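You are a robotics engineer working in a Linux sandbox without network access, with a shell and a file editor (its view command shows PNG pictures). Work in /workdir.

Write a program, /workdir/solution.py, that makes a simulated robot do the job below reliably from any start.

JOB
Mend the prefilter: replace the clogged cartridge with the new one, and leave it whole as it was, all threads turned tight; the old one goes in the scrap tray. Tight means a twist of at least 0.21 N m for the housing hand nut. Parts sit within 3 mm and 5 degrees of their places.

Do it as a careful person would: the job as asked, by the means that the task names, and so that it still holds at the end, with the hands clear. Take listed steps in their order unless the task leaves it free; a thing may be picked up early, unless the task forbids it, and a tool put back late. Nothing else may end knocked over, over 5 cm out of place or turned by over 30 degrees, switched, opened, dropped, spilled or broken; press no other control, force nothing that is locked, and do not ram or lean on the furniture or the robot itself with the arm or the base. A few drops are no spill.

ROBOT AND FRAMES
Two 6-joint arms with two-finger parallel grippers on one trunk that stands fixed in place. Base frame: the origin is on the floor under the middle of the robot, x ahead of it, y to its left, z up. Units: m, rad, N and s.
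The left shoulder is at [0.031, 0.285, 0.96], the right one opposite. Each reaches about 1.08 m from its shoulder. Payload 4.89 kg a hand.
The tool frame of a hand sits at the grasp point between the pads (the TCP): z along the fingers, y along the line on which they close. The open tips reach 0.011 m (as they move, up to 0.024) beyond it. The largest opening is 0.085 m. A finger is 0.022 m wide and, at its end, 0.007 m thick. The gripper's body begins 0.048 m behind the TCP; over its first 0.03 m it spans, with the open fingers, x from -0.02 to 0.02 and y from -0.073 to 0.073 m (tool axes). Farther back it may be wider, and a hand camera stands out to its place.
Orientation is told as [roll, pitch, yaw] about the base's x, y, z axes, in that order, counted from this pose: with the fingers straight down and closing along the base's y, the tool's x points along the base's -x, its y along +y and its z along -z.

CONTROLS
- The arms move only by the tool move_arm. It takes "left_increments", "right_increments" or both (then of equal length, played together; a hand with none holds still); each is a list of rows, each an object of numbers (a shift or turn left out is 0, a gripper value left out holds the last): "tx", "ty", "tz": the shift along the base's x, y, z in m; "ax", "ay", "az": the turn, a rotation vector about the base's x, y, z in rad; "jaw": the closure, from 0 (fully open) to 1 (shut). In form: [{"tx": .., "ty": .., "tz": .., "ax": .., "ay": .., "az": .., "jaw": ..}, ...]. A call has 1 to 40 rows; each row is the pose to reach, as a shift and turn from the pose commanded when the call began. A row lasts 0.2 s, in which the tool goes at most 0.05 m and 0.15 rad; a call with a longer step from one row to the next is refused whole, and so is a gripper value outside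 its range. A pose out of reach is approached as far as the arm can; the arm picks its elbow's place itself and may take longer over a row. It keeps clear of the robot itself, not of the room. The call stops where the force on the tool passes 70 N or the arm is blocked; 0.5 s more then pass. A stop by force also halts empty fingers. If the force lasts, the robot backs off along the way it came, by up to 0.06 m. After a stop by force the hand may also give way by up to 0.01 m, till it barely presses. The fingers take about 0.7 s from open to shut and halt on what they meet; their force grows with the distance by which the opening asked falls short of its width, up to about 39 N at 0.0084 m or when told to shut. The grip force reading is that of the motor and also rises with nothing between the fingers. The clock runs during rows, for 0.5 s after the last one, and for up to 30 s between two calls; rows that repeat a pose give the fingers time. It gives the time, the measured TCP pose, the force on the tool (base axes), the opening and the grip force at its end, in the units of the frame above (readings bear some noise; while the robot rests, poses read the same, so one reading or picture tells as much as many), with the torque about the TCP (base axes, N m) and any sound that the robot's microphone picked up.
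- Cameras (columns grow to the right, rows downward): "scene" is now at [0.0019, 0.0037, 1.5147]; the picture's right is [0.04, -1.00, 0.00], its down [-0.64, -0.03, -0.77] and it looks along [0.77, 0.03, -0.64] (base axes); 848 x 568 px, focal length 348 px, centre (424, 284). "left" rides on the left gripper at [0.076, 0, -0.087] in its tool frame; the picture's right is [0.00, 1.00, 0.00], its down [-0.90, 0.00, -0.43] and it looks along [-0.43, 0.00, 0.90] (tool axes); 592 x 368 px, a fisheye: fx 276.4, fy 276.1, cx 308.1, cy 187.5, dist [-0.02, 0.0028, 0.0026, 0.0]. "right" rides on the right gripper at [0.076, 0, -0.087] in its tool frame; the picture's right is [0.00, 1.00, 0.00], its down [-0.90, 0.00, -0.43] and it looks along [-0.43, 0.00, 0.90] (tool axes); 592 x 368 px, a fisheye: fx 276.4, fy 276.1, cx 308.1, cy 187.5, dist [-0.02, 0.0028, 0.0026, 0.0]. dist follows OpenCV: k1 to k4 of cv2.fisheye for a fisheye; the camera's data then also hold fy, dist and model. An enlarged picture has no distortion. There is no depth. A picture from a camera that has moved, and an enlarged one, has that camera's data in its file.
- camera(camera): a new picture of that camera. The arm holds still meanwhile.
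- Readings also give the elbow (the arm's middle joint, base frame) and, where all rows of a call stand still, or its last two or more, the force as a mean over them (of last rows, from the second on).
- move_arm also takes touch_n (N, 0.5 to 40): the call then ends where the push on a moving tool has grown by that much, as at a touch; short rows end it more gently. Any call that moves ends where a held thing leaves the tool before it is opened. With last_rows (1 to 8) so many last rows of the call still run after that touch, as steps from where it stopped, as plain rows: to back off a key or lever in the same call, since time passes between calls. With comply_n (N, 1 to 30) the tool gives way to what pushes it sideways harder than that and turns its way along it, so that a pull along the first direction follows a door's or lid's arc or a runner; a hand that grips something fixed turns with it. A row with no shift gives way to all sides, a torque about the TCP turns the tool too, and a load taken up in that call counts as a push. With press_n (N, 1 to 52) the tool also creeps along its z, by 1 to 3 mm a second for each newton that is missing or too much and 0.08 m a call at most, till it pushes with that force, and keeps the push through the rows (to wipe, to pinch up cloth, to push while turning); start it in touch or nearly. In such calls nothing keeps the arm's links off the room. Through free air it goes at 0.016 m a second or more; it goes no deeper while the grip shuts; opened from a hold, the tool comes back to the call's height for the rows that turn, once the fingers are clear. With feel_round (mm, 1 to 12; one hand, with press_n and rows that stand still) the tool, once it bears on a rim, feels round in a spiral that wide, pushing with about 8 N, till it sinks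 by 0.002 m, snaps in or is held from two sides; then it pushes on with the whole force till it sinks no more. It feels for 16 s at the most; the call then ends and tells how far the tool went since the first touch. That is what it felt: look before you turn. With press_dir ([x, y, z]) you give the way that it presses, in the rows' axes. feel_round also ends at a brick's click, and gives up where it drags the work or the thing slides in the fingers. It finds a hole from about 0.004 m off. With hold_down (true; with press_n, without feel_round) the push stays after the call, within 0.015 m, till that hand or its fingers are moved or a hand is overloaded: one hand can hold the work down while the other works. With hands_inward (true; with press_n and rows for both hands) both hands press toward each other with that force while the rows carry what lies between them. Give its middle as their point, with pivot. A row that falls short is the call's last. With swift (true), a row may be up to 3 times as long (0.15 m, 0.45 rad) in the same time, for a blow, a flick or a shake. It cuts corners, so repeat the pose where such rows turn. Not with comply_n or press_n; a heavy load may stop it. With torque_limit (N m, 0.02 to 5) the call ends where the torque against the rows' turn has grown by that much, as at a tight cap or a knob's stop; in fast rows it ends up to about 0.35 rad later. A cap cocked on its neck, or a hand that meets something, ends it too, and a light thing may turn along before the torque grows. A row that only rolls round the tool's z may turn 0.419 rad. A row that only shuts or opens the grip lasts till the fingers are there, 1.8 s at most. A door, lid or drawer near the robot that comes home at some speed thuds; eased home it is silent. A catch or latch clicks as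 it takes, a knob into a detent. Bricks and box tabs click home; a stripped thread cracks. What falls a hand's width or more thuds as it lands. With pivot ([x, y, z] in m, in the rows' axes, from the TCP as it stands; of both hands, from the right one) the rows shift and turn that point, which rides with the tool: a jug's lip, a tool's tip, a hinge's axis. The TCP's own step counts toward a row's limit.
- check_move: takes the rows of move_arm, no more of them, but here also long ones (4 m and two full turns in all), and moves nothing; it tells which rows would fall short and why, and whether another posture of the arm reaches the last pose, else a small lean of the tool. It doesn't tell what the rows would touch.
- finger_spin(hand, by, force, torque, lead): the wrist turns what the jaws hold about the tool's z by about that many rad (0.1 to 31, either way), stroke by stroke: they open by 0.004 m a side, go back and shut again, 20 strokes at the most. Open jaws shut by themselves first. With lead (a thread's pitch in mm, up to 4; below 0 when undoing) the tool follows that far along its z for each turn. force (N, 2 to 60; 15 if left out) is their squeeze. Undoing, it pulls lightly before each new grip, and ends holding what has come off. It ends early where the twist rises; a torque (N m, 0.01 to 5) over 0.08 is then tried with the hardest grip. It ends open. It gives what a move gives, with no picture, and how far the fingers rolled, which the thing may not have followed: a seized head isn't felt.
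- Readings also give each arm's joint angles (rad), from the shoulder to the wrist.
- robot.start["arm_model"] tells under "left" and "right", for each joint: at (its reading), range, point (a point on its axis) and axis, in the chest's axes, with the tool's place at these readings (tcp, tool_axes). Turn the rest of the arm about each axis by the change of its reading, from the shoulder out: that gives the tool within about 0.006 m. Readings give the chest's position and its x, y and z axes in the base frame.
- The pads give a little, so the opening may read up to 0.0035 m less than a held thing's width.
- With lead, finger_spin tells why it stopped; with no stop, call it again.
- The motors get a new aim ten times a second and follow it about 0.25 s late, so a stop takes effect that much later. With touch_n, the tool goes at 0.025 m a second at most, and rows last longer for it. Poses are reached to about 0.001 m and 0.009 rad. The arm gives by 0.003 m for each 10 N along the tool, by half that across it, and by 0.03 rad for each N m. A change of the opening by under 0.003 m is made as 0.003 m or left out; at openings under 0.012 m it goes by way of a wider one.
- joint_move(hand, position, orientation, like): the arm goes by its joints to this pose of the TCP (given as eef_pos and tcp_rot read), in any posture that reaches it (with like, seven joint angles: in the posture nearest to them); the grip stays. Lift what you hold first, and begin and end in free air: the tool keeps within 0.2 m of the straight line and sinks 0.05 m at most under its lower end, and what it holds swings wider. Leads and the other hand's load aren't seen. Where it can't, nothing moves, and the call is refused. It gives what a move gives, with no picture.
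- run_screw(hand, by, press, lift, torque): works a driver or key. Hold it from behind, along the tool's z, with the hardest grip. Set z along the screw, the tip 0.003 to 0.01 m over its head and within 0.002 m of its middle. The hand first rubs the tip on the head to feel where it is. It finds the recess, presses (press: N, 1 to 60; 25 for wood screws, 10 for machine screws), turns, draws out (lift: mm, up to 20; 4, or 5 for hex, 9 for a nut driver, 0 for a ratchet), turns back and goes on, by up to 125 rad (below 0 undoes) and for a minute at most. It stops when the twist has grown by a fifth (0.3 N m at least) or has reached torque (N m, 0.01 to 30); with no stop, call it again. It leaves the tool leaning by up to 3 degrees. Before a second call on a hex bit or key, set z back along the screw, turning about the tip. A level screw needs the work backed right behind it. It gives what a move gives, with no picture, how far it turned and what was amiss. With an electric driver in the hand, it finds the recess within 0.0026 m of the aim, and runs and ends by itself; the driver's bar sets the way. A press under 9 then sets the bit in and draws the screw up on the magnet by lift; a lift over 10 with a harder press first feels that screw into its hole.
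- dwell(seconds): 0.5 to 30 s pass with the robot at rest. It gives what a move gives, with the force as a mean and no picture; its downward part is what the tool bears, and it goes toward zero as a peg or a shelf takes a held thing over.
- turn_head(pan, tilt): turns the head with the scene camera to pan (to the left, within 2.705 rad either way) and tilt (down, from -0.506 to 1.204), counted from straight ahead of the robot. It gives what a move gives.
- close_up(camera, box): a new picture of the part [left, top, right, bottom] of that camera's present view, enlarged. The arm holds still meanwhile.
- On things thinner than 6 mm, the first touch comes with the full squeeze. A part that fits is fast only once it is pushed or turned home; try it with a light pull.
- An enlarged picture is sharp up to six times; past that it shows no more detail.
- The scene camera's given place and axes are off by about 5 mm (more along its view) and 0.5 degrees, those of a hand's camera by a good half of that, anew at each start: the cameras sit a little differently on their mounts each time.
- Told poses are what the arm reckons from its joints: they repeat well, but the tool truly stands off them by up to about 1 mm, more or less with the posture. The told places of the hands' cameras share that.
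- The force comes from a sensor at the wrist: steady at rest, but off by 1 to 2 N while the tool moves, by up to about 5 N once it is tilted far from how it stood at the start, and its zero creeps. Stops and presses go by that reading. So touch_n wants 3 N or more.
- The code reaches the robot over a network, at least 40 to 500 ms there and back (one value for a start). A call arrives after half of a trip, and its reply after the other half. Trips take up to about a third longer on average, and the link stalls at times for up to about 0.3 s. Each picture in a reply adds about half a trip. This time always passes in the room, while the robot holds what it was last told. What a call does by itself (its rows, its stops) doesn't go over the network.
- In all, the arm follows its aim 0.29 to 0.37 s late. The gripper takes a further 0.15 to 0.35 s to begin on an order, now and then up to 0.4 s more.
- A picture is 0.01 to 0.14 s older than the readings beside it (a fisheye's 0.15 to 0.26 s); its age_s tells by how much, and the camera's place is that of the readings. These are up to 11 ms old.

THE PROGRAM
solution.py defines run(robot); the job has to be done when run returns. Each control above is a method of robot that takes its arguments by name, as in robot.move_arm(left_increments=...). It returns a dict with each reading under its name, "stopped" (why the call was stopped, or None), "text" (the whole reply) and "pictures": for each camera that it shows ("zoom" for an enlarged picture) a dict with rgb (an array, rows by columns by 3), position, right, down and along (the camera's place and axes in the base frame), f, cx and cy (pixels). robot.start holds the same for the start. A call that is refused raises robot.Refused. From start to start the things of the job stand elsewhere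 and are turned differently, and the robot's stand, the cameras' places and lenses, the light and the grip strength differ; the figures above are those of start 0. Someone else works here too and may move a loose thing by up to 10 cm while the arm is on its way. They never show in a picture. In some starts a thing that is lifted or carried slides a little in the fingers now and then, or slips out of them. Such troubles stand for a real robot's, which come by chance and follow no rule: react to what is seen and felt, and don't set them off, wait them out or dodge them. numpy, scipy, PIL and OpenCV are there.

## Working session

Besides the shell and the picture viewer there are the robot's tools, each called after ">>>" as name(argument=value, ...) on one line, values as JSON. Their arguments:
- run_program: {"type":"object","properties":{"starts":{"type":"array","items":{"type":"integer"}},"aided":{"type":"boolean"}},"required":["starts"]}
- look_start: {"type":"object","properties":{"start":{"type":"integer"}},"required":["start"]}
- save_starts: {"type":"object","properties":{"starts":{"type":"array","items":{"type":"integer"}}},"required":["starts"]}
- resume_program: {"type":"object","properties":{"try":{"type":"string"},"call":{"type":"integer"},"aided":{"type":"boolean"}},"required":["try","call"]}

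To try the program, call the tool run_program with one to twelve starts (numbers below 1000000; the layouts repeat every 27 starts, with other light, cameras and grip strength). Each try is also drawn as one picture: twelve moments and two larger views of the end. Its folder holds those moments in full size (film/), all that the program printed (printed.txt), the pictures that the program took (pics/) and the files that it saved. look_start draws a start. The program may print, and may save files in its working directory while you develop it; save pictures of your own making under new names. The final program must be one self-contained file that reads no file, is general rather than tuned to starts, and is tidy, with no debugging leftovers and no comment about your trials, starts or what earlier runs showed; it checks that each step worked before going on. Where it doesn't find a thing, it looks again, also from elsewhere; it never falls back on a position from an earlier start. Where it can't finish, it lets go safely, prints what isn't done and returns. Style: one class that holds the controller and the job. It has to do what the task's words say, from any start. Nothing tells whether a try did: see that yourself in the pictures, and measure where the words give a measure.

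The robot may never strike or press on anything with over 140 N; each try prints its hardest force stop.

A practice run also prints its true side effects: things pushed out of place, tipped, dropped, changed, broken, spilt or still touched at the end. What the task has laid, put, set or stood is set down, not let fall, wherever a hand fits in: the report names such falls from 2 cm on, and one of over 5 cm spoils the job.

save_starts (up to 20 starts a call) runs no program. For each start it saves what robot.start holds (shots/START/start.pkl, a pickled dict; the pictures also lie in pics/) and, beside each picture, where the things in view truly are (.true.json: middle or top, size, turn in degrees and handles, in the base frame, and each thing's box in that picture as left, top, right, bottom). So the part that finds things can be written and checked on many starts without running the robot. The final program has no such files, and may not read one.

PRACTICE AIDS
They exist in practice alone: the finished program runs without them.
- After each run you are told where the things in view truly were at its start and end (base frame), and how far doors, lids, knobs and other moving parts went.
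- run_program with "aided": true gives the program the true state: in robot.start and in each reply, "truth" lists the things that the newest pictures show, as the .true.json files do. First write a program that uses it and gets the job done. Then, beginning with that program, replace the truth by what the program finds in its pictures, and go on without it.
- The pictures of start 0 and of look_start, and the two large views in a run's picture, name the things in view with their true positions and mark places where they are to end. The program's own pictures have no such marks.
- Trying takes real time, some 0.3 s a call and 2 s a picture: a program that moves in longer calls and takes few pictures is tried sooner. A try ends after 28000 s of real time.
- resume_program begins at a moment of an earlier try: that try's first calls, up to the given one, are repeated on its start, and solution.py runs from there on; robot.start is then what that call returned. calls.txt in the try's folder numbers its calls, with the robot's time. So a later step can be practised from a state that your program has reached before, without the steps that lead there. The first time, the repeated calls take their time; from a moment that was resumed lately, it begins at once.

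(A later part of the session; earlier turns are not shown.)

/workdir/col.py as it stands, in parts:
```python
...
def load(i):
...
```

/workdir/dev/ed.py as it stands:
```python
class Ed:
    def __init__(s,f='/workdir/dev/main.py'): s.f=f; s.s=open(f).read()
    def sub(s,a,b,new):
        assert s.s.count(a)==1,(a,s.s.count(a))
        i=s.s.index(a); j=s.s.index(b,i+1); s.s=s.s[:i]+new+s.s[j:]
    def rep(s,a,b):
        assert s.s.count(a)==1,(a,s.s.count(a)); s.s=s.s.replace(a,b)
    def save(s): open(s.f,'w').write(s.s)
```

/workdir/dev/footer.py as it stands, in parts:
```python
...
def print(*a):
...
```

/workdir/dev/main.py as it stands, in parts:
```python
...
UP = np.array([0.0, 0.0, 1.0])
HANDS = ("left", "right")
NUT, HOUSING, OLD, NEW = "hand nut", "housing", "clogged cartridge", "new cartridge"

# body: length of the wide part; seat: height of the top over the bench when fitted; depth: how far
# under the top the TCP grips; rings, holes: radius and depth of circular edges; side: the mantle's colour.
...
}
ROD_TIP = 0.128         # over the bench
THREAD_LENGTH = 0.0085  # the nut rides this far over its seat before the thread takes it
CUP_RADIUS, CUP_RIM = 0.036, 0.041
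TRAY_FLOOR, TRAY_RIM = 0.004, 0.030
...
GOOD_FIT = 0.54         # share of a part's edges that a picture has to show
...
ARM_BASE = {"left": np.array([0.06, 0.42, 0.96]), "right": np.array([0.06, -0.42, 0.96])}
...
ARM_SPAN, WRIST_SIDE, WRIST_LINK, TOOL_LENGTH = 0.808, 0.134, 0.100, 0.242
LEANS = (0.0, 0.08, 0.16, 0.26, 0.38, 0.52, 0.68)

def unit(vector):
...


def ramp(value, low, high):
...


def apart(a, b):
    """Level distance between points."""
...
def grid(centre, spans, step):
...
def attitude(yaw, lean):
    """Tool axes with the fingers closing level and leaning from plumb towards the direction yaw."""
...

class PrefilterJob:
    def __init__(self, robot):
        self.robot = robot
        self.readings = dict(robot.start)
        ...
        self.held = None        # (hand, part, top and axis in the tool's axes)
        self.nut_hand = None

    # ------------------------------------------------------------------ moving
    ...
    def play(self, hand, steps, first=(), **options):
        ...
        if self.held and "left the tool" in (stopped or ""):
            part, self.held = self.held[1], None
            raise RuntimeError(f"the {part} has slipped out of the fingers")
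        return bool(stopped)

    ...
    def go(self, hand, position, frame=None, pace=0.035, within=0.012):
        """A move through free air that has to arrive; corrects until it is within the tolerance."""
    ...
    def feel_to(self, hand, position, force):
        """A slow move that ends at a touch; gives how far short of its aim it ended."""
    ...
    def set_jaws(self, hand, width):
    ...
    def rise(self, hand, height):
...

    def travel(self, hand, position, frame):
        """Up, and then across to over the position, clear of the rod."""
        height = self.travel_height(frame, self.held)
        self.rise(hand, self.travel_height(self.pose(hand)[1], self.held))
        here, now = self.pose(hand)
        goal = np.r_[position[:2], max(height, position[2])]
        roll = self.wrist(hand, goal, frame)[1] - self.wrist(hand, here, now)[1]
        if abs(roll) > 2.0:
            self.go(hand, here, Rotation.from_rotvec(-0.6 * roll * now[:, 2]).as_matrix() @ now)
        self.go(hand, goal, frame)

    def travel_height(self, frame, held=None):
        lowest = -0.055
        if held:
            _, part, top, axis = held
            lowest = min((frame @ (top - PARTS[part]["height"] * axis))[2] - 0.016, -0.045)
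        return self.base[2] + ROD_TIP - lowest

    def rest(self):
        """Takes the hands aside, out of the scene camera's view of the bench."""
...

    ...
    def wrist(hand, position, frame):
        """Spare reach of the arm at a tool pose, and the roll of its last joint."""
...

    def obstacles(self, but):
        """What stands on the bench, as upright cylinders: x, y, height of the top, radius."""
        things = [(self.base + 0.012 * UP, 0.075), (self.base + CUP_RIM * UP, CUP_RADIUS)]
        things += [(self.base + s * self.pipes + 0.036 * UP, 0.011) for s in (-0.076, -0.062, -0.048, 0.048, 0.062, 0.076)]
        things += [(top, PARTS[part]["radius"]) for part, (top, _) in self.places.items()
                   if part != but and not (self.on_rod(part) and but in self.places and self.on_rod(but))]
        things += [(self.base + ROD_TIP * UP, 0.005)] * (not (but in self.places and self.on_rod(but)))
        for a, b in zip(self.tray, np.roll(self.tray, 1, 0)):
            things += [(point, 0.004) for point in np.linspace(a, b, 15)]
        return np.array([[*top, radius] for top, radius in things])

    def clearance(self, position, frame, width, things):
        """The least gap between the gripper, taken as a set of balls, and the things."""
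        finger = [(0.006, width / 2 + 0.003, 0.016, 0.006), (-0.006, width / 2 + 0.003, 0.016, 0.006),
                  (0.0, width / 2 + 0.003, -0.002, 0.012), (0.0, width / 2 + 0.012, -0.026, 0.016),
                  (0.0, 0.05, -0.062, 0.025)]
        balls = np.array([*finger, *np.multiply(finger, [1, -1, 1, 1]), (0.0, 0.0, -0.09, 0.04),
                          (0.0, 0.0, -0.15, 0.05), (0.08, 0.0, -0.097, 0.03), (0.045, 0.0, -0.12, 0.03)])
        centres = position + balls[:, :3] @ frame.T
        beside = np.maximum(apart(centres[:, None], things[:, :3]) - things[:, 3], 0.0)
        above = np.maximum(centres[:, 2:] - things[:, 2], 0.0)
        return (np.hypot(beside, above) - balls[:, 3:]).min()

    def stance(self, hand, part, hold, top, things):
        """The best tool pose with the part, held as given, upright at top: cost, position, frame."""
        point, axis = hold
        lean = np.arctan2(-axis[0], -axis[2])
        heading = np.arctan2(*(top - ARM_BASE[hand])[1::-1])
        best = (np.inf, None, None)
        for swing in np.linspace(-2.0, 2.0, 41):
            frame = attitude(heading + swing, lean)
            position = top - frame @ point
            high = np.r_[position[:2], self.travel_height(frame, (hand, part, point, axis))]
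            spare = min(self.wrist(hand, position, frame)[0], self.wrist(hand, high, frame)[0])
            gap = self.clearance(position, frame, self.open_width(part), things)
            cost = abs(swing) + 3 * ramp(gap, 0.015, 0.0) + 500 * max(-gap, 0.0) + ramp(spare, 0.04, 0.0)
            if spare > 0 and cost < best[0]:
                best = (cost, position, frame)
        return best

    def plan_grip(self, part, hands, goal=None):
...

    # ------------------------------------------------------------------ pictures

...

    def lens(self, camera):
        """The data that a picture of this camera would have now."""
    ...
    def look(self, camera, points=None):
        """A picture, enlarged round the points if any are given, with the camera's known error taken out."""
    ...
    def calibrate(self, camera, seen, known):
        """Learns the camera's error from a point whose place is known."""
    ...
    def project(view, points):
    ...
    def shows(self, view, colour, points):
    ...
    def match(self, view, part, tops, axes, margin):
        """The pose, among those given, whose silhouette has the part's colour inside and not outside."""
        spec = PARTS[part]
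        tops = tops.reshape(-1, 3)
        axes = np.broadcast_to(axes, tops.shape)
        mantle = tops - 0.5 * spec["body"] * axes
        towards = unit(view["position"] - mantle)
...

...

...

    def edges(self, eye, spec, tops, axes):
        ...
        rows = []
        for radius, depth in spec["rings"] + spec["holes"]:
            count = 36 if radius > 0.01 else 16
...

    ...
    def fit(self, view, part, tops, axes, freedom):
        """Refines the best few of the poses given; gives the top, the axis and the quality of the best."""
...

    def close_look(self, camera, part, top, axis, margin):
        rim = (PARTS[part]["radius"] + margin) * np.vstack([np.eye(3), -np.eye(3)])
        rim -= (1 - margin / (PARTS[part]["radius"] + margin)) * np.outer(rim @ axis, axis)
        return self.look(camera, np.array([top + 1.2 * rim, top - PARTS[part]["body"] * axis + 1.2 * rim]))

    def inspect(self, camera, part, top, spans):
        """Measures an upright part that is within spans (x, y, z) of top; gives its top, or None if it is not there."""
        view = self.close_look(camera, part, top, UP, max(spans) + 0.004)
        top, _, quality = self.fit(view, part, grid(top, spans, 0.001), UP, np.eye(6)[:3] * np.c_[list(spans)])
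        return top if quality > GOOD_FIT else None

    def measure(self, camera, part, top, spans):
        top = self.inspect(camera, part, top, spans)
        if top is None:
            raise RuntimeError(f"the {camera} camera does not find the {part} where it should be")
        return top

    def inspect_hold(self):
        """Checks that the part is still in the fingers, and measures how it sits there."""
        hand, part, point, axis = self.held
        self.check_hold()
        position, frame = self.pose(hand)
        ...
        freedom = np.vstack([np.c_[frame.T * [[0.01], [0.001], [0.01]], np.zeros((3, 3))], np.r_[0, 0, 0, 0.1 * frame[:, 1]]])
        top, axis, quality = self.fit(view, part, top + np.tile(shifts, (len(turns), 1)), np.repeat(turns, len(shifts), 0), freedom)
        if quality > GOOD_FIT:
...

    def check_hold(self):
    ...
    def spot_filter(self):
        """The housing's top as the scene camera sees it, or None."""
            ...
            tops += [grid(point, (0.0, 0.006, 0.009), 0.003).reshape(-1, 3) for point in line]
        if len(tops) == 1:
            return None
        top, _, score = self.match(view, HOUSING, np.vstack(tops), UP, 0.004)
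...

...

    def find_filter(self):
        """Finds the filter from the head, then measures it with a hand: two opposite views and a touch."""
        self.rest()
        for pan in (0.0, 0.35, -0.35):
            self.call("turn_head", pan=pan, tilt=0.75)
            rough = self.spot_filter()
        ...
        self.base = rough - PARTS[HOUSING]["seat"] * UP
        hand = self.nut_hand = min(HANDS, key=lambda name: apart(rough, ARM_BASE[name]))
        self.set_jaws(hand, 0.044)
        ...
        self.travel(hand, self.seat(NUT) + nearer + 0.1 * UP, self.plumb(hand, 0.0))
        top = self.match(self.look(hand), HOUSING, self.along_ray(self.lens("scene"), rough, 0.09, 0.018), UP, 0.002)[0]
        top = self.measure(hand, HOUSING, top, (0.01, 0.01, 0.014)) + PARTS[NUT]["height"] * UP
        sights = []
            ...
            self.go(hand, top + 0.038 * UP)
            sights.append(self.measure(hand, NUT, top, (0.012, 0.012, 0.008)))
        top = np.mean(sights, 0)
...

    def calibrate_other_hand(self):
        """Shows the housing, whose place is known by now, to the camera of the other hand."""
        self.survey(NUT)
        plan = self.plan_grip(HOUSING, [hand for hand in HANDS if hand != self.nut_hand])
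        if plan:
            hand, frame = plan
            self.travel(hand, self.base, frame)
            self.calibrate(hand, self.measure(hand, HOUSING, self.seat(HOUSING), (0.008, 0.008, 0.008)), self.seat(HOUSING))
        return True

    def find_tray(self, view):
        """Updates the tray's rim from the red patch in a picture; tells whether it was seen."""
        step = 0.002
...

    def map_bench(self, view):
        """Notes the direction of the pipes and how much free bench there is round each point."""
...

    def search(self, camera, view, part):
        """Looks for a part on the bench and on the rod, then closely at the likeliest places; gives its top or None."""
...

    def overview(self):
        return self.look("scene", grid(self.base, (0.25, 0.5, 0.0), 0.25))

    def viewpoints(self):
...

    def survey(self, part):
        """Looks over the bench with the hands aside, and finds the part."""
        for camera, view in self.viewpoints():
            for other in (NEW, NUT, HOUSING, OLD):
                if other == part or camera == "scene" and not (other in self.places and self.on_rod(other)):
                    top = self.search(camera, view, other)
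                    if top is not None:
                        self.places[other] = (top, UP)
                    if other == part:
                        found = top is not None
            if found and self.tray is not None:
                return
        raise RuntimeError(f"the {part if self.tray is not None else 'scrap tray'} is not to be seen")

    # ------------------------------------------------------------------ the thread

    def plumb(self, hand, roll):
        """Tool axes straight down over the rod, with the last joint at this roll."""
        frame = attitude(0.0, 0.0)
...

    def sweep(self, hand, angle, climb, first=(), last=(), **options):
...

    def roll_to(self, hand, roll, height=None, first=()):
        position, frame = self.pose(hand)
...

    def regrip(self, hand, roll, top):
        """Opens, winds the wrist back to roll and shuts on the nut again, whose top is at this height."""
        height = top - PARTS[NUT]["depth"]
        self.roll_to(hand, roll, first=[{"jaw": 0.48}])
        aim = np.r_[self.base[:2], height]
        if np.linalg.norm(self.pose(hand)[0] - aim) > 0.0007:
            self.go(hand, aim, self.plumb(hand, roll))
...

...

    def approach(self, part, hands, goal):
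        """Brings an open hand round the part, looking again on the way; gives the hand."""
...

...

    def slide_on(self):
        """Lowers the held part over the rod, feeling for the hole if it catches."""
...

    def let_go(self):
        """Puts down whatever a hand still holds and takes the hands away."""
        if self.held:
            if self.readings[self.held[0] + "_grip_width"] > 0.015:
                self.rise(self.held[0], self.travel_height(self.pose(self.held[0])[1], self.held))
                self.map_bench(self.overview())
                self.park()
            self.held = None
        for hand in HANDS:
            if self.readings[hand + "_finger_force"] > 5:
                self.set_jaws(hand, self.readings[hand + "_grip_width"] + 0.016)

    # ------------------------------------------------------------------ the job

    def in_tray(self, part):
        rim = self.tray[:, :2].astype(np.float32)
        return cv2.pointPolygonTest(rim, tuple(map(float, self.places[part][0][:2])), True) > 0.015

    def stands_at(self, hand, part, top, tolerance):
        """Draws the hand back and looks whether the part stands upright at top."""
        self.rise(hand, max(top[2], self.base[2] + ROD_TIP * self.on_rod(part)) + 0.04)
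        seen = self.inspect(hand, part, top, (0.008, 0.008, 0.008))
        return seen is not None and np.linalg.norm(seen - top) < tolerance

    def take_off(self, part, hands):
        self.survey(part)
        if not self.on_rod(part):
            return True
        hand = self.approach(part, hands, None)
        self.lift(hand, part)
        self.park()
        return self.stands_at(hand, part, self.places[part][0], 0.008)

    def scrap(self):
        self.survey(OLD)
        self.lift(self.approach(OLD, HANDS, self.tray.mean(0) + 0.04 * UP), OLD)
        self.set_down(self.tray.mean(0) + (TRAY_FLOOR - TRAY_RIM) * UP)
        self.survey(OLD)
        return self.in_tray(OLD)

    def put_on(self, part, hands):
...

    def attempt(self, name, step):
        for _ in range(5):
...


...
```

View /workdir/v/s.png

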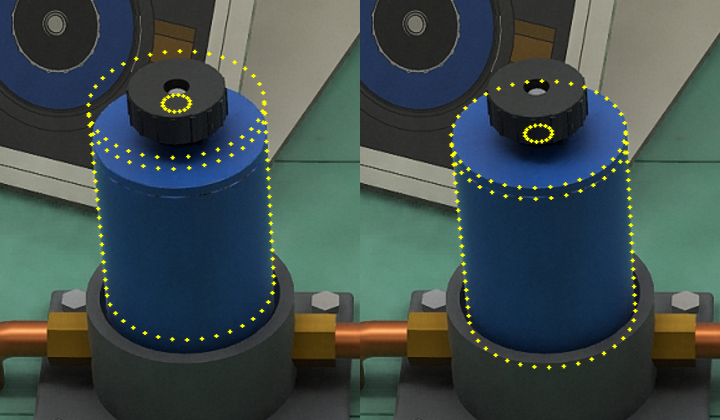

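```bash
cd /workdir && cp dev/main.py dev/main_v2.py && python3 - <<'E'
import sys; sys.path[:0]=['/workdir/dev']
from ed import Ed
e=Ed()
e.sub("# body: length","ROD_TIP =",'''# body: length of the wide part; seat: height of the top over the bench when fitted; grip: depth of the
# point gripped, and how far the TCP stays behind it; rings, bores: radius and depth of the circular edges
# on the mantle and on the end faces; tilts: the ways it can rest on the bench; side: the mantle's colour.
CARTRIDGE = dict(radius=0.0216, height=0.064, body=0.064, seat=0.098, grip=(0.018, 0.008),
                 rings=[(0.0218, 0.0), (0.0218, 0.008), (0.0218, 0.056), (0.0218, 0.064)],
                 bores=[(0.0046, 0.0), (0.008, 0.064)], tilts=(0.0, np.pi / 2, np.pi))
PARTS = {
    NUT: dict(radius=0.0163, height=0.019, body=0.0102, seat=0.131, grip=(0.005, 0.0132),
              rings=[(0.01575, 0.0), (0.0163, 0.0102)], bores=[(0.0043, 0.0), (0.008, 0.019), (0.0043, 0.019)],
              tilts=(0.0, 0.82, np.pi / 2, np.pi), colour="dark", side="dark"),
    HOUSING: dict(radius=0.0288, height=0.078, body=0.078, seat=0.112, grip=(0.020, 0.008),
                  rings=[(0.0288, 0.0), (0.0288, 0.0046), (0.0288, 0.078)], bores=[(0.0045, 0.0), (0.0255, 0.078)],
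                  tilts=(0.0, np.pi / 2, np.pi), colour="blue", side="blue"),
    OLD: dict(CARTRIDGE, colour="soiled", side="brown"),
    NEW: dict(CARTRIDGE, colour="white", side="white"),
}
''')
e.s=e.s.replace('spec["holes"]','spec["bores"]')
e.rep("LEANS = (0.0, 0.08, 0.16, 0.26, 0.38, 0.52, 0.68)","MOST_LEAN, MOST_ROLL = 0.95, 2.75\nLEANS = (0.0, 0.08, 0.16, 0.26, 0.4, 0.52, 0.65, 0.8, -0.2, -0.4, -0.65, -0.8, -0.92)\nYAWS = np.arange(60) * np.pi / 30")
e.rep('''

class PrefilterJob:''','''

def is_vertical(axis):
    return abs(axis[2]) > 0.95


def extent(part, top, axis):
    """Heights of the lowest and the highest point of a part."""
    ends = top[2] - np.array([0.0, PARTS[part]["height"] * axis[2]])
    rim = PARTS[part]["radius"] * np.hypot(*axis[:2])
    return ends.min() - rim, ends.max() + rim


def rest_height(part, tilt):
    """Height of the top's middle over the floor on which the part rests with this tilt."""
    return max(depth * np.cos(tilt) + radius * np.sin(tilt) for radius, depth in PARTS[part]["rings"] + PARTS[part]["bores"])


def grip_point(part, top, axis, frame):
    depth, back = PARTS[part]["grip"]
    return top - depth * axis - back * frame[:, 2]


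def open_width(part):
    return 2 * PARTS[part]["radius"] + 0.018


class PrefilterJob:''')
e.rep('''        self.nut_hand = None
''','''        self.upset = set()      # parts that have fallen and may no longer stand upright
''')
e.rep('''            part, self.held = self.held[1], None
''','''            part, self.held = self.held[1], None
            self.upset.add(part)
''')
e.sub("    def travel(self","    def rest(self",'''    def travel(self, hand, position, frame):
        """Up, and then across to over the position, clear of the rod; wide turns are made plumb."""
        now = self.pose(hand)[1]
        height = max(self.travel_height(now, self.held), self.travel_height(frame, self.held))
        self.rise(hand, height)
        here, goal = self.pose(hand)[0], np.r_[position[:2], max(height, position[2])]
        yaws = [np.arctan2(-axes[0, 1], axes[1, 1]) for axes in (now, frame)]
        turn = self.wrist(hand, goal, attitude(yaws[1], 0.0))[1] - self.wrist(hand, here, attitude(yaws[0], 0.0))[1]
        if abs(turn) > 1.5:
            shares = np.linspace(0.0, 1.0, int(abs(turn) / 2.6) + 2)
            for share in shares[1:] if is_vertical(now[:, 2]) else shares:
                self.go(hand, here, attitude(yaws[0] + share * turn, 0.0), within=0.15)
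        self.go(hand, goal, frame)

    def travel_height(self, frame, held):
        lowest = min(extent(held[1], frame @ held[2], frame @ held[3])[0] - 0.016, -0.045) if held else -0.055
        return self.base[2] + ROD_TIP - lowest

''')
e.sub("    def obstacles(self","    # ------------------------------------------------------------------ pictures",'''    def obstacles(self, but):
        """What stands on the bench, as upright cylinders: x, y, height of the top, radius."""
        things = [(self.base + 0.012 * UP, 0.075), (self.base + CUP_RIM * UP, CUP_RADIUS)]
        things += [(self.base + s * self.pipes + 0.036 * UP, 0.011) for s in (-0.076, -0.062, -0.048, 0.048, 0.062, 0.076)]
        if not self.on_rod(but):
            things.append((self.base + ROD_TIP * UP, 0.005))
        for part, (top, axis) in self.places.items():
            if part != but and not (self.on_rod(part) and self.on_rod(but)):
                ends = (top, top - PARTS[part]["height"] * axis)
                things += [(np.r_[end[:2], extent(part, top, axis)[1]], PARTS[part]["radius"]) for end in ends]
        for a, b in zip(self.tray, np.roll(self.tray, 1, 0)):
            things += [(point, 0.004) for point in np.linspace(a, b, 15)]
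        return np.array([[*top, radius] for top, radius in things])

    def clearance(self, position, frame, width, things):
        """The least gaps from the gripper, taken as a set of balls, to the things and to the bench."""
        finger = [(0.006, width / 2 + 0.003, 0.016, 0.006), (-0.006, width / 2 + 0.003, 0.016, 0.006),
                  (0.0, width / 2 + 0.003, -0.002, 0.012), (0.0, width / 2 + 0.012, -0.026, 0.016),
                  (0.0, 0.05, -0.062, 0.025)]
        balls = np.array([*finger, *np.multiply(finger, [1, -1, 1, 1]), (0.0, 0.0, -0.09, 0.04),
                          (0.0, 0.0, -0.15, 0.05), (0.08, 0.0, -0.097, 0.03), (0.045, 0.0, -0.12, 0.03)])
        centres = position + balls[:, :3] @ frame.T
        beside = np.maximum(apart(centres[:, None], things[:, :3]) - things[:, 3], 0.0)
        above = np.maximum(centres[:, 2:] - things[:, 2], 0.0)
        return (np.hypot(beside, above) - balls[:, 3:]).min(), (centres[:, 2] - balls[:, 3]).min() - self.base[2]

    def best_pose(self, hand, part, poses, things):
        """Of tool poses (cost, position, frame), the most plumb, free and comfortable one that the arm reaches."""
        best = (np.inf, None, None)
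        for cost, position, frame in poses:
            lean = np.arccos(min(-frame[2, 2], 1.0))
            spare, roll = self.wrist(hand, position, frame)
            high = np.r_[position[:2], self.base[2] + ROD_TIP + max(PARTS[part]["height"], 0.05) + 0.008]
            spare = min(spare, self.wrist(hand, high, frame)[0])
            cost += abs(roll) + 3 * lean * (1 + lean) + ramp(spare, 0.04, 0.0)
            if cost < best[0] and spare > 0 and lean < MOST_LEAN and abs(roll) < MOST_ROLL:
                gap, over_bench = self.clearance(position, frame, open_width(part), things)
                cost += 3 * ramp(gap, 0.015, 0.0) + 500 * max(-gap, 0.0)
                if cost < best[0] and over_bench > 0.001:
                    best = (cost, position, frame)
        return best

    def stance(self, hand, part, hold, top, tilt, things):
        """The best tool pose with the part, held as given, at top; a tilted part shows its top to the robot."""
        point, axis = hold
        lean = np.arctan2(-axis[0], -axis[2])
        poses = []
        for frame in (attitude(yaw, lean + turn) for yaw in YAWS for turn in {tilt, -tilt}):
            level = frame @ axis * [1, 1, 0]
            poses.append((8 * (np.sin(tilt) + level @ unit(top - ARM_BASE[hand])),
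                          top + 0.5 * PARTS[part]["body"] * level - frame @ point, frame))
        return self.best_pose(hand, part, poses, things)

    def plan_grip(self, part, goal=None, tilt=0.0, hands=HANDS, leans=LEANS):
        """The hand and the tool axes that best take the part to its goal, or else to a free spot; None if none does."""
        top, axis = self.places[part]
        things = self.obstacles(part)
        choices = [YAWS] if is_vertical(axis) else np.arctan2(axis[1], axis[0]) + np.array([[0.0], [np.pi]])
        best = (np.inf, None)
        for hand in hands:
            place = self.free_spot(hand, part) + rest_height(part, tilt) * UP if goal is None else goal
            for frames in ([attitude(yaw, lean) for yaw in yaws] for lean in leans for yaws in choices):
                poses = [(0.0, grip_point(part, top, axis, frame), frame) for frame in frames]
                cost, position, frame = self.best_pose(hand, part, poses, things)
                if cost < best[0]:
                    cost += self.stance(hand, part, (frame.T @ (top - position), frame.T @ axis), place, tilt, things)[0]
                    cost += apart(top, ARM_BASE[hand]) + apart(top, place)
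                    if cost < best[0]:
                        best = (cost, (hand, frame))
        return best[1]

    def on_rod(self, part):
        return part in self.places and apart(self.places[part][0], self.base) < 0.012

    def seat(self, part):
        return self.base + PARTS[part]["seat"] * UP

    def free_spot(self, hand, part):
        """A place on the bench with room round it, near the filter and well within reach."""
        points, room = self.bench
        reach = apart(points, ARM_BASE[hand])
        cost = apart(points, self.base) - 6 * np.minimum(room, 0.09) + 6 * np.maximum(reach - 0.8, 0.0)
        return points[np.argmin(cost + 10 * (room < PARTS[part]["radius"] + 0.02))]

''')
e.sub("    def close_look(self","    def inspect_hold(",'''    def close_look(self, camera, part, top, axis, margin):
        spec = PARTS[part]
        ends = top - np.outer([0.0, spec["body"]], axis)
        spans = 1.2 * (spec["radius"] * np.sqrt(np.maximum(1 - axis * axis, 0.0)) + margin)
        return self.look(camera, np.array([ends + step for step in np.vstack([np.diag(spans), -np.diag(spans)])]))

    def inspect(self, camera, part, top, axis, spans, swings=(0.0, 0.0, 0.0)):
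        """Fits a part that is within spans along, and swings about, the base's axes of a pose."""
        view = self.close_look(camera, part, top, axis, max(spans) + 0.004)
        half = 0.5 * PARTS[part]["body"]
        axes = Rotation.from_rotvec(grid(np.zeros(3), swings, 0.05).reshape(-1, 3)).apply(axis)
        tops = grid(top - half * axis, spans, 0.001).reshape(-1, 1, 3) + half * axes
        return self.fit(view, part, tops, axes, np.diag([*spans, *np.minimum(swings, 0.1)]))

    def measure(self, camera, part, top, axis, spans, swings=(0.0, 0.0, 0.0)):
        top, axis, quality = self.inspect(camera, part, top, axis, spans, swings)
        if quality < GOOD_FIT:
            raise RuntimeError(f"the {camera} camera does not find the {part} where it should be")
        return top, axis

''')
e.rep('''        tops = tops.reshape(-1, 3)
        axes = np.broadcast_to(axes, tops.shape)
        scores = self.rate''','''        tops, axes = (array.reshape(-1, 3) for array in np.broadcast_arrays(tops, axes))
        scores = self.rate''')
e.rep('''        tops = tops.reshape(-1, 3)
        axes = np.broadcast_to(axes, tops.shape)
        mantle = tops''','''        tops, axes = (array.reshape(-1, 3) for array in np.broadcast_arrays(tops, axes))
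        mantle = tops''')
e.rep('''self.fit(view, part, top + np.tile(shifts, (len(turns), 1)), np.repeat(turns, len(shifts), 0), freedom)''','''self.fit(view, part, top + shifts[:, None], turns, freedom)''')

e.sub("        if len(tops) == 1:\n","    def find_filter(",'''        tops = np.vstack(tops)
        for _ in range(3):
            if not len(tops):
                break
            guess = self.match(view, HOUSING, tops, UP, 0.004)[0]
            zoom = self.close_look("scene", HOUSING, guess, UP, 0.04)
            top, _, quality = self.fit(zoom, HOUSING, self.along_ray(zoom, guess, 0.3, 0.03, 0.0013), UP, 0.03 * np.eye(6)[:3])
            if quality > GOOD_FIT:
                return top
            tops = tops[np.linalg.norm(self.project(view, tops) - self.project(view, guess), axis=1) > 12]
        return None

    @staticmethod
    def along_ray(view, point, depth, width, step):
        """Points round the line of sight through a point."""
        line = point + np.arange(-depth, depth, 10 * step)[:, None] * unit(point - view["position"])
        return grid(line[:, None, None, None], (0.0, 0.6 * width, width), step)

''')
e.rep("hand = self.nut_hand = min(","hand = min(")
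e.rep('''self.along_ray(self.lens("scene"), rough, 0.09, 0.018), UP, 0.002)[0]
        top = self.measure(hand, HOUSING, top, (0.01, 0.01, 0.014)) + PARTS''','''self.along_ray(self.lens("scene"), rough, 0.06, 0.03, 0.0015), UP, 0.002)[0]
        top = self.measure(hand, HOUSING, top, UP, (0.014, 0.014, 0.02))[0] + PARTS''')
e.rep("self.measure(hand, NUT, top, (0.012, 0.012, 0.008)))","self.measure(hand, NUT, top, UP, (0.012, 0.012, 0.008))[0])")
e.rep('''        self.rest()
        for pan in (0.0''','''        self.rest()
        self.base = None
        for pan in (0.0''')
e.sub("    def calibrate_other_hand(","    def find_tray(",'''    def calibrate_other_hand(self):
        """Shows the housing, whose place is known by now, to the camera of the other hand."""
        self.survey(NUT)
        plan = self.plan_grip(HOUSING, hands=[hand for hand in HANDS if not self.camera_errors[hand].any()])
        if plan:
            hand, frame = plan
            self.travel(hand, self.base, frame)
            seen = self.measure(hand, HOUSING, self.seat(HOUSING), UP, (0.008, 0.008, 0.008))[0]
            self.calibrate(hand, seen, self.seat(HOUSING))
        return True

''')
e.sub("    def search(self","    def overview(",'''    def floors(self, view, part):
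        """Points of the bench and of the tray's floor where the part may be."""
        points = grid(self.base, (0.3, 0.6, 0.0), 0.003).reshape(-1, 3)
        ring = points[:, None] + (PARTS[part]["radius"] + 0.008) * np.c_[np.cos(YAWS), np.sin(YAWS), 0 * YAWS][::5]
        red = self.shows(view, "red", ring).mean(1)
        points[red > 0.3] += TRAY_FLOOR * UP
        possible = (self.shows(view, "bench", ring).mean(1) + red > 0.2) & (apart(points, self.base) > 0.05)
        for other, (top, _) in self.places.items():
            if other != part:
                possible &= apart(points, top) > 0.03
        return points[possible]

    def search_bench(self, camera, view, part):
        """Finds by colour where a part may rest, and takes a close look there; gives its pose or None."""
        spec = PARTS[part]
        floors = self.floors(view, part)
        sights = []
        for tilt in spec["tilts"]:
            axes = np.c_[np.sin(tilt) * np.cos(YAWS), np.sin(tilt) * np.sin(YAWS), np.cos(tilt) + 0 * YAWS][::3]
            axes, swing = (axes[:1], 0.0) if is_vertical(axes[0]) else (axes, np.pi)
            middles = floors + (rest_height(part, tilt) - 0.5 * spec["body"] * np.cos(tilt)) * UP
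            middles = middles[self.shows(view, spec["colour"], middles) > 0.3]
            for _ in range(3):
                if not len(middles):
                    break
                guess, axis, score = self.match(view, part, middles[:, None] + 0.5 * spec["body"] * axes, axes, 0.0025)
                if score < 0.3:
                    break
                middles = middles[apart(middles, guess - 0.5 * spec["body"] * axis) > 0.02]
                spans = (0.014, 0.012, 0.0) if swing else (0.026, 0.016, 0.0)
                top, axis, quality = self.inspect(camera, part, guess, axis, spans, (0.0, 0.0, swing))
                if quality > GOOD_FIT and self.match(view, part, top, axis, 0.0025)[2] > 0.25:
                    sights.append((quality - 0.01 * tilt, top, axis))
                    break
            if sights and part not in self.upset:
                break
            self.upset.add(part)
        return max(sights, key=lambda sight: sight[0])[1:] if sights else None

    def search_rod(self, camera, view, part):
        top, _, quality = self.inspect(camera, part, self.seat(part) + 0.02 * UP, UP, (0.0, 0.005, 0.024), self.wobble(part, UP))
        return (top, UP) if quality > GOOD_FIT else None

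    def wobble(self, part, axis):
        """How far a part may be turned from the pose in which it is expected."""
        if not is_vertical(axis):
            return 0.0, 0.0, 0.25
        return (0.1, 0.1, 0.0) if part in self.upset and self.on_rod(part) else (0.0, 0.0, 0.0)

''')
e.sub("    def survey(self","    # ------------------------------------------------------------------ the thread",'''    def survey(self, part):
        """Looks over the bench with the hands aside, notes where the loose parts are, and finds the part."""
        first, second = (self.search_rod, self.search_bench)[::1 if self.on_rod(part) else -1]
        for camera, view in self.viewpoints():
            pose = first(camera, view, part) or second(camera, view, part)
            if pose:
                self.places[part] = pose
            for other in PARTS:
                if camera == "scene" and other != part and not self.on_rod(other):
                    sight = self.search_bench(camera, view, other)
                    if sight:
                        self.places[other] = sight
            if pose and self.tray is not None:
                self.rest()
                return
        raise RuntimeError(f"the {part if self.tray is not None else 'scrap tray'} is not to be seen")

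''')
e.rep('''        height = top - PARTS[NUT]["depth"]
        self.roll_to(hand, roll, first=[{"jaw": 0.48}])
        aim = np.r_[self.base[:2], height]
''','''        self.roll_to(hand, roll, first=[{"jaw": 0.48}])
        aim = grip_point(NUT, np.r_[self.base[:2], top], UP, attitude(0.0, 0.0))
''')
e.sub("    def roll_to(self","    def regrip(",'''    def roll_to(self, hand, roll, first=()):
        self.sweep(hand, roll - self.wrist(hand, *self.pose(hand))[1], 0.0, first)

''')
e.sub("    def approach(self","    def slide_on(",'''    def approach(self, part, plan):
        """Brings an open hand round the part, looking again on the way; gives the hand."""
        if not plan:
            raise RuntimeError(f"the {part} is out of reach")
        hand, frame = plan
        top, axis = self.places[part]
        fixed, swings = self.on_rod(part), self.wobble(part, axis)
        hover = max(extent(part, top, axis)[1], self.base[2] + ROD_TIP * fixed) + 0.04
        position = grip_point(part, top, axis, frame)
        self.set_jaws(hand, open_width(part))
        self.travel(hand, position, frame)
        self.descend(hand, np.r_[position[:2], hover])
        seen, turned = self.measure(hand, part, top, axis, (0.008, 0.008, 0.01) if fixed else (0.016, 0.016, 0.003), swings)
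        if not is_vertical(axis):
            frame = Rotation.from_rotvec(np.angle(complex(*turned[:2]) / complex(*axis[:2])) * UP).as_matrix() @ frame
        position = grip_point(part, seen, turned, frame)
        self.go(hand, np.r_[position[:2], hover], frame, within=0.002)
        self.descend(hand, position)
        top, axis = self.measure(hand, part, seen, turned, (0.006, 0.006, 0.002), np.minimum(swings, 0.05))
        if apart(top, self.base) < 0.002:
            top[:2] = self.base[:2]
        self.places[part] = (top, axis)
        self.go(hand, grip_point(part, top, axis, frame), frame, within=0.0007)
        return hand

    def descend(self, hand, position):
        if self.pose(hand)[0][2] > position[2] + 0.003 and self.feel_to(hand, position, 5.0) > 0.004:
            raise RuntimeError(f"the {hand} hand meets something on its way down")

    def lift(self, hand, part):
        """Takes the part that the open hand stands round, and lifts it clear."""
        top, axis = self.places[part]
        position, frame = self.pose(hand)
        hold = (hand, part, frame.T @ (top - position) * [1, 0, 1], unit(frame.T @ axis * [1, 0, 1]))
        if part == NUT and self.on_rod(NUT):
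            self.unscrew(hand, top[2])
            self.held = hold
        else:
            self.set_jaws(hand, 0.0)
            self.held = hold
            self.check_hold()
            if self.on_rod(part) and self.feel_to(hand, position + 0.015 * UP, 20.0) > 0.006:
                self.release()
                raise RuntimeError(f"the {part} is stuck")
        self.rise(hand, self.travel_height(frame, self.held))
        self.check_hold()

    def carry(self, top, gap, tilt=0.0):
        """Carries the held part until it hangs gap short of its place; gives the tool's position for that place."""
        hand, part = self.held[:2]
        self.places[part] = (top, UP)
        for measured in (False, True):
            _, position, frame = self.stance(hand, part, self.held[2:], top, tilt, self.obstacles(part))
            if position is None:
                raise RuntimeError(f"the {hand} hand cannot take the {part} to its place")
            if not measured:
                self.travel(hand, position + gap * UP, frame)
                if self.pose(hand)[0][2] > position[2] + gap + 0.01:
                    self.go(hand, position + gap * UP)
                self.inspect_hold()
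        self.go(hand, position + gap * UP, frame, within=0.001 if self.on_rod(part) else 0.003)
        return position

    def release(self):
        hand, part = self.held[:2]
        self.set_jaws(hand, open_width(part))
        self.held = None

    def set_down(self, floor, tilt=0.0):
        """Brings the held part to rest on a point of the bench or of the tray."""
        hand, part = self.held[:2]
        position = self.carry(floor + rest_height(part, tilt) * UP, 0.025, tilt)
        if abs(self.feel_to(hand, position - 0.012 * UP, 4.0) - 0.012) > 0.005:
            raise RuntimeError(f"the {part} does not come to rest where it should")
        self.check_hold()
        self.release()

    def park(self, tilt=0.0):
        self.set_down(self.free_spot(*self.held[:2]), tilt)

    def tilt_of(self, part):
        return min(PARTS[part]["tilts"], key=lambda tilt: abs(np.cos(tilt) - self.places[part][1][2]))

    def stand_up(self, part):
        """Moves a fallen or far part to a free spot, as nearly upright as one grip can bring it."""
        for tilt in PARTS[part]["tilts"]:
            plan = self.plan_grip(part, tilt=tilt)
            if plan or tilt == self.tilt_of(part):
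                break
        self.lift(self.approach(part, plan), part)
        self.park(tilt)

''')
e.sub("    def let_go(self","    def attempt(",'''    def let_go(self):
        """Puts down whatever a hand still holds, and opens the hands."""
        if self.held:
            hand, part, _, axis = self.held
            if self.readings[hand + "_grip_width"] > 0.015:
                self.rise(hand, self.travel_height(self.pose(hand)[1], self.held))
                self.map_bench(self.overview())
                self.park(min(PARTS[part]["tilts"], key=lambda tilt: abs(tilt - np.arccos(min(-axis[2], 1.0)))))
            self.upset.add(part)
            self.held = None
        for hand in HANDS:
            if self.readings[hand + "_finger_force"] > 5:
                self.set_jaws(hand, self.readings[hand + "_grip_width"] + 0.016)

    # ------------------------------------------------------------------ the job

    def in_tray(self, part):
        top, axis = self.places[part]
        middle = tuple(map(float, top - 0.5 * PARTS[part]["height"] * axis))
        return cv2.pointPolygonTest(self.tray[:, :2].astype(np.float32), middle[:2], True) > 0.012

    def stands_at(self, hand, part, top, tolerance):
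        """Draws the hand back and looks whether the part stands upright at top."""
        self.rise(hand, max(top[2], self.base[2] + ROD_TIP * self.on_rod(part)) + 0.04)
        return np.linalg.norm(self.measure(hand, part, top, UP, (0.008, 0.008, 0.008))[0] - top) < tolerance

    def take_off(self, part):
        self.survey(part)
        if not self.on_rod(part):
            return True
        hand = self.approach(part, self.plan_grip(part, leans=[0.0] if part == NUT else LEANS))
        self.lift(hand, part)
        self.park()
        return self.stands_at(hand, part, self.places[part][0], 0.008)

    def scrap(self):
        self.survey(OLD)
        floor, tilt = self.tray.mean(0) + (TRAY_FLOOR - TRAY_RIM) * UP, self.tilt_of(OLD)
        plan = self.plan_grip(OLD, floor + rest_height(OLD, tilt) * UP, tilt)
        if plan:
            self.lift(self.approach(OLD, plan), OLD)
            self.set_down(floor, tilt)
        elif not self.in_tray(OLD):
            self.stand_up(OLD)
        self.survey(OLD)
        return self.in_tray(OLD)

    def put_on(self, part):
        for _ in range(4):
            self.survey(part)
            plan = self.tilt_of(part) == 0 and self.plan_grip(part, self.seat(part), leans=[0.0] if part == NUT else LEANS)
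            if plan:
                break
            self.stand_up(part)
        hand = self.approach(part, plan)
        threaded = part == NUT and self.on_rod(NUT) and self.places[NUT][0][2] < self.seat(NUT)[2] + THREAD_LENGTH + 0.002
        if not threaded:
            self.lift(hand, part)
            self.slide_on()
        if part == NUT:
            self.screw_down(hand, self.places[NUT][0][2])
        return self.stands_at(hand, part, self.seat(part), 0.0025)

    def run(self):
        steps = [
            ("find the filter", self.find_filter),
            ("check the second hand's camera", self.calibrate_other_hand),
            ("undo the hand nut", lambda: self.take_off(NUT)),
            ("take the housing off", lambda: self.take_off(HOUSING)),
            ("put the clogged cartridge in the scrap tray", self.scrap),
            ("fit the new cartridge", lambda: self.put_on(NEW)),
            ("put the housing back", lambda: self.put_on(HOUSING)),
            ("screw the hand nut tight", lambda: self.put_on(NUT)),
        ]
        for index, (name, step) in enumerate(steps):
            if not self.attempt(name, step):
                print("Not done:", "; ".join(name for name, _ in steps[index:]))
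                break
        self.attempt("take the hands clear", lambda: self.rest() or True)

''')
e.save()
E
grep -n 'depth"\]\|nut_hand\|self.open_width' dev/main.py
cat > dev/t_off.py <<'E'
import sys; sys.path[:0]=['/workdir/dev','/workdir']
from main import *
from col import load
import time,main; main.GOOD_FIT=0.25
class Fake:
    def __init__(s,st): s.start=st
    def camera(s,camera): return dict(pictures={camera:s.start['pictures'][camera]})
    def close_up(s,camera,box):
        v=s.start['pictures'][camera]; l,t,r,b=box; k=min(848/(r-l),568/(b-t))
        im=cv2.resize(v['rgb'][t:b,l:r],None,fx=k,fy=k,interpolation=cv2.INTER_CUBIC)
        return dict(pictures={'zoom':dict(v,rgb=im,f=v['f']*k,cx=(v['cx']-l)*k,cy=(v['cy']-t)*k)})
def d(p):
    if not p: return None
    h,f=p; return h[0],round(float(np.arctan2(-f[0,1],f[1,1])),2),round(float(np.arcsin(f[2,0]*-1)),2)
def setup(i):
    s,th=load(i); j=PrefilterJob(Fake(s))
    H=np.array(th['filter housing']['centre']); H[2]=.852
    o=j.spot_filter()
    j.base=H-.112*UP
    j.places={p:(j.seat(p),UP) for p in (OLD,HOUSING,NUT)}
    v=j.overview(); j.map_bench(v); j.find_tray(v); c=j.search_bench('scene',v,NEW)
    C=np.array(th['new cartridge']['centre']); C[2]=.804
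    j.places[NEW]=(C,UP)
    return j,o is not None and np.round((o-H)*1e3),c and np.round((c[0]-C)*1e3)
if __name__=='__main__':
  for i in range(0,27,int(sys.argv[1])):
    j,o,c=setup(i); t0=time.time()
    p=j.plan_grip(NUT,leans=[0.]); q=j.plan_grip(HOUSING)
    print(i,o,c,'nut',d(p),np.round(j.free_spot(p[0],NUT)-j.base,2)[:2],'hous',d(q),np.round(j.free_spot(q[0],HOUSING)-j.base,2)[:2],'old',d(j.plan_grip(OLD,j.tray.mean(0)+.04*UP)),'new',d(j.plan_grip(NEW,j.seat(NEW))),round(time.time()-t0,1))
E
python3 dev/t_off.py 2
```

```text
0 [ 18.  -6. -16.] [ 7. -7.  0.] nut ('r', 0.31, -0.0) [-0.08 -0.13] hous ('r', 0.31, 0.08) [-0.08 -0.13] old ('l', -0.31, 0.08) new ('r', 0.1, 0.08) 0.8
2 [ 48.  21. -35.] [ 2. 16.  0.] nut ('l', -0.21, -0.0) [-0.07  0.15] hous ('l', -0.21, -0.0) [-0.07  0.15] old ('l', -0.21, 0.08) new ('r', 0.21, 0.26) 0.8
4 [ 32.  -5. -38.] [-9. -0.  0.] nut ('r', 0.31, -0.0) [-0.08 -0.14] hous ('r', 0.31, -0.0) [-0.08 -0.14] old ('l', -0.42, -0.0) new ('r', -0.0, -0.0) 0.8
6 [ 62.   2. -53.] [5. 4. 0.] nut ('l', -0.42, -0.0) [-0.1   0.08] hous ('l', -0.42, -0.0) [-0.1   0.08] old ('l', -0.42, -0.0) new ('r', 0.42, -0.0) 0.9
8 [ 58.   3. -47.] [2. 0. 0.] nut ('l', -0.31, -0.0) [-0.08  0.12] hous ('l', -0.31, -0.0) [-0.08  0.12] old ('l', -0.31, -0.0) new ('l', -0.52, -0.0) 0.9
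10 [ 60. -22. -53.] [  0. -12.   0.] nut ('r', 0.21, -0.0) [-0.1  0.1] hous ('r', 0.21, -0.0) [-0.1  0.1] old ('r', 0.21, 0.16) new ('r', 0.1, -0.0) 0.9
12 [ 46.  -3. -31.] [ 9. -1.  0.] nut ('r', 0.31, -0.0) [-0.07 -0.13] hous ('r', 0.31, -0.0) [-0.07 -0.13] old ('l', -0.42, 0.08) new ('r', -0.0, -0.0) 0.8
14 [ 35. -10. -38.] [-10.  -4.   0.] nut ('r', 0.21, -0.0) [ 0.05 -0.22] hous ('r', 0.21, -0.0) [ 0.05 -0.22] old ('r', 0.21, 0.08) new ('r', 0.1, -0.0) 0.9
16 [ 87.   1. -55.] [16.  3.  0.] nut ('r', 0.31, -0.0) [-0.08 -0.09] hous ('r', 0.31, -0.0) [-0.08 -0.09] old ('l', -0.42, 0.08) new ('r', 0.1, -0.0) 0.9
18 [ 42. -15. -33.] [ -1. -13.   0.] nut ('r', 0.31, -0.0) [-0.1  -0.13] hous ('r', 0.31, 0.08) [-0.1  -0.13] old ('l', -0.42, 0.16) new ('r', -0.0, 0.08) 0.8
20 [ 22.  -6. -27.] [-9. -7.  0.] nut ('r', 0.31, -0.0) [-0.11 -0.11] hous ('r', 0.31, 0.08) [-0.11 -0.11] old ('l', -0.42, 0.16) new ('r', 0.1, 0.08) 0.8
22 [ 40.  -4. -36.] [-3. -1.  0.] nut ('r', 0.31, -0.0) [-0.07 -0.14] hous ('r', 0.31, -0.0) [-0.07 -0.14] old ('l', -0.42, -0.0) new ('r', 0.1, -0.0) 0.8
24 [ 30.   0. -12.] [9. 0. 0.] nut ('r', 0.31, -0.0) [-0.08 -0.12] hous ('r', 0.31, -0.0) [-0.08 -0.12] old ('l', -0.42, -0.0) new ('r', 0.21, -0.0) 0.8
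26 [ 32.  -2. -18.] [17. -8.  0.] nut ('r', 0.31, -0.0) [-0.09 -0.12] hous ('r', 0.31, -0.0) [-0.09 -0.12] old ('l', -0.42, -0.0) new ('r', -0.0, -0.0) 0.8
```

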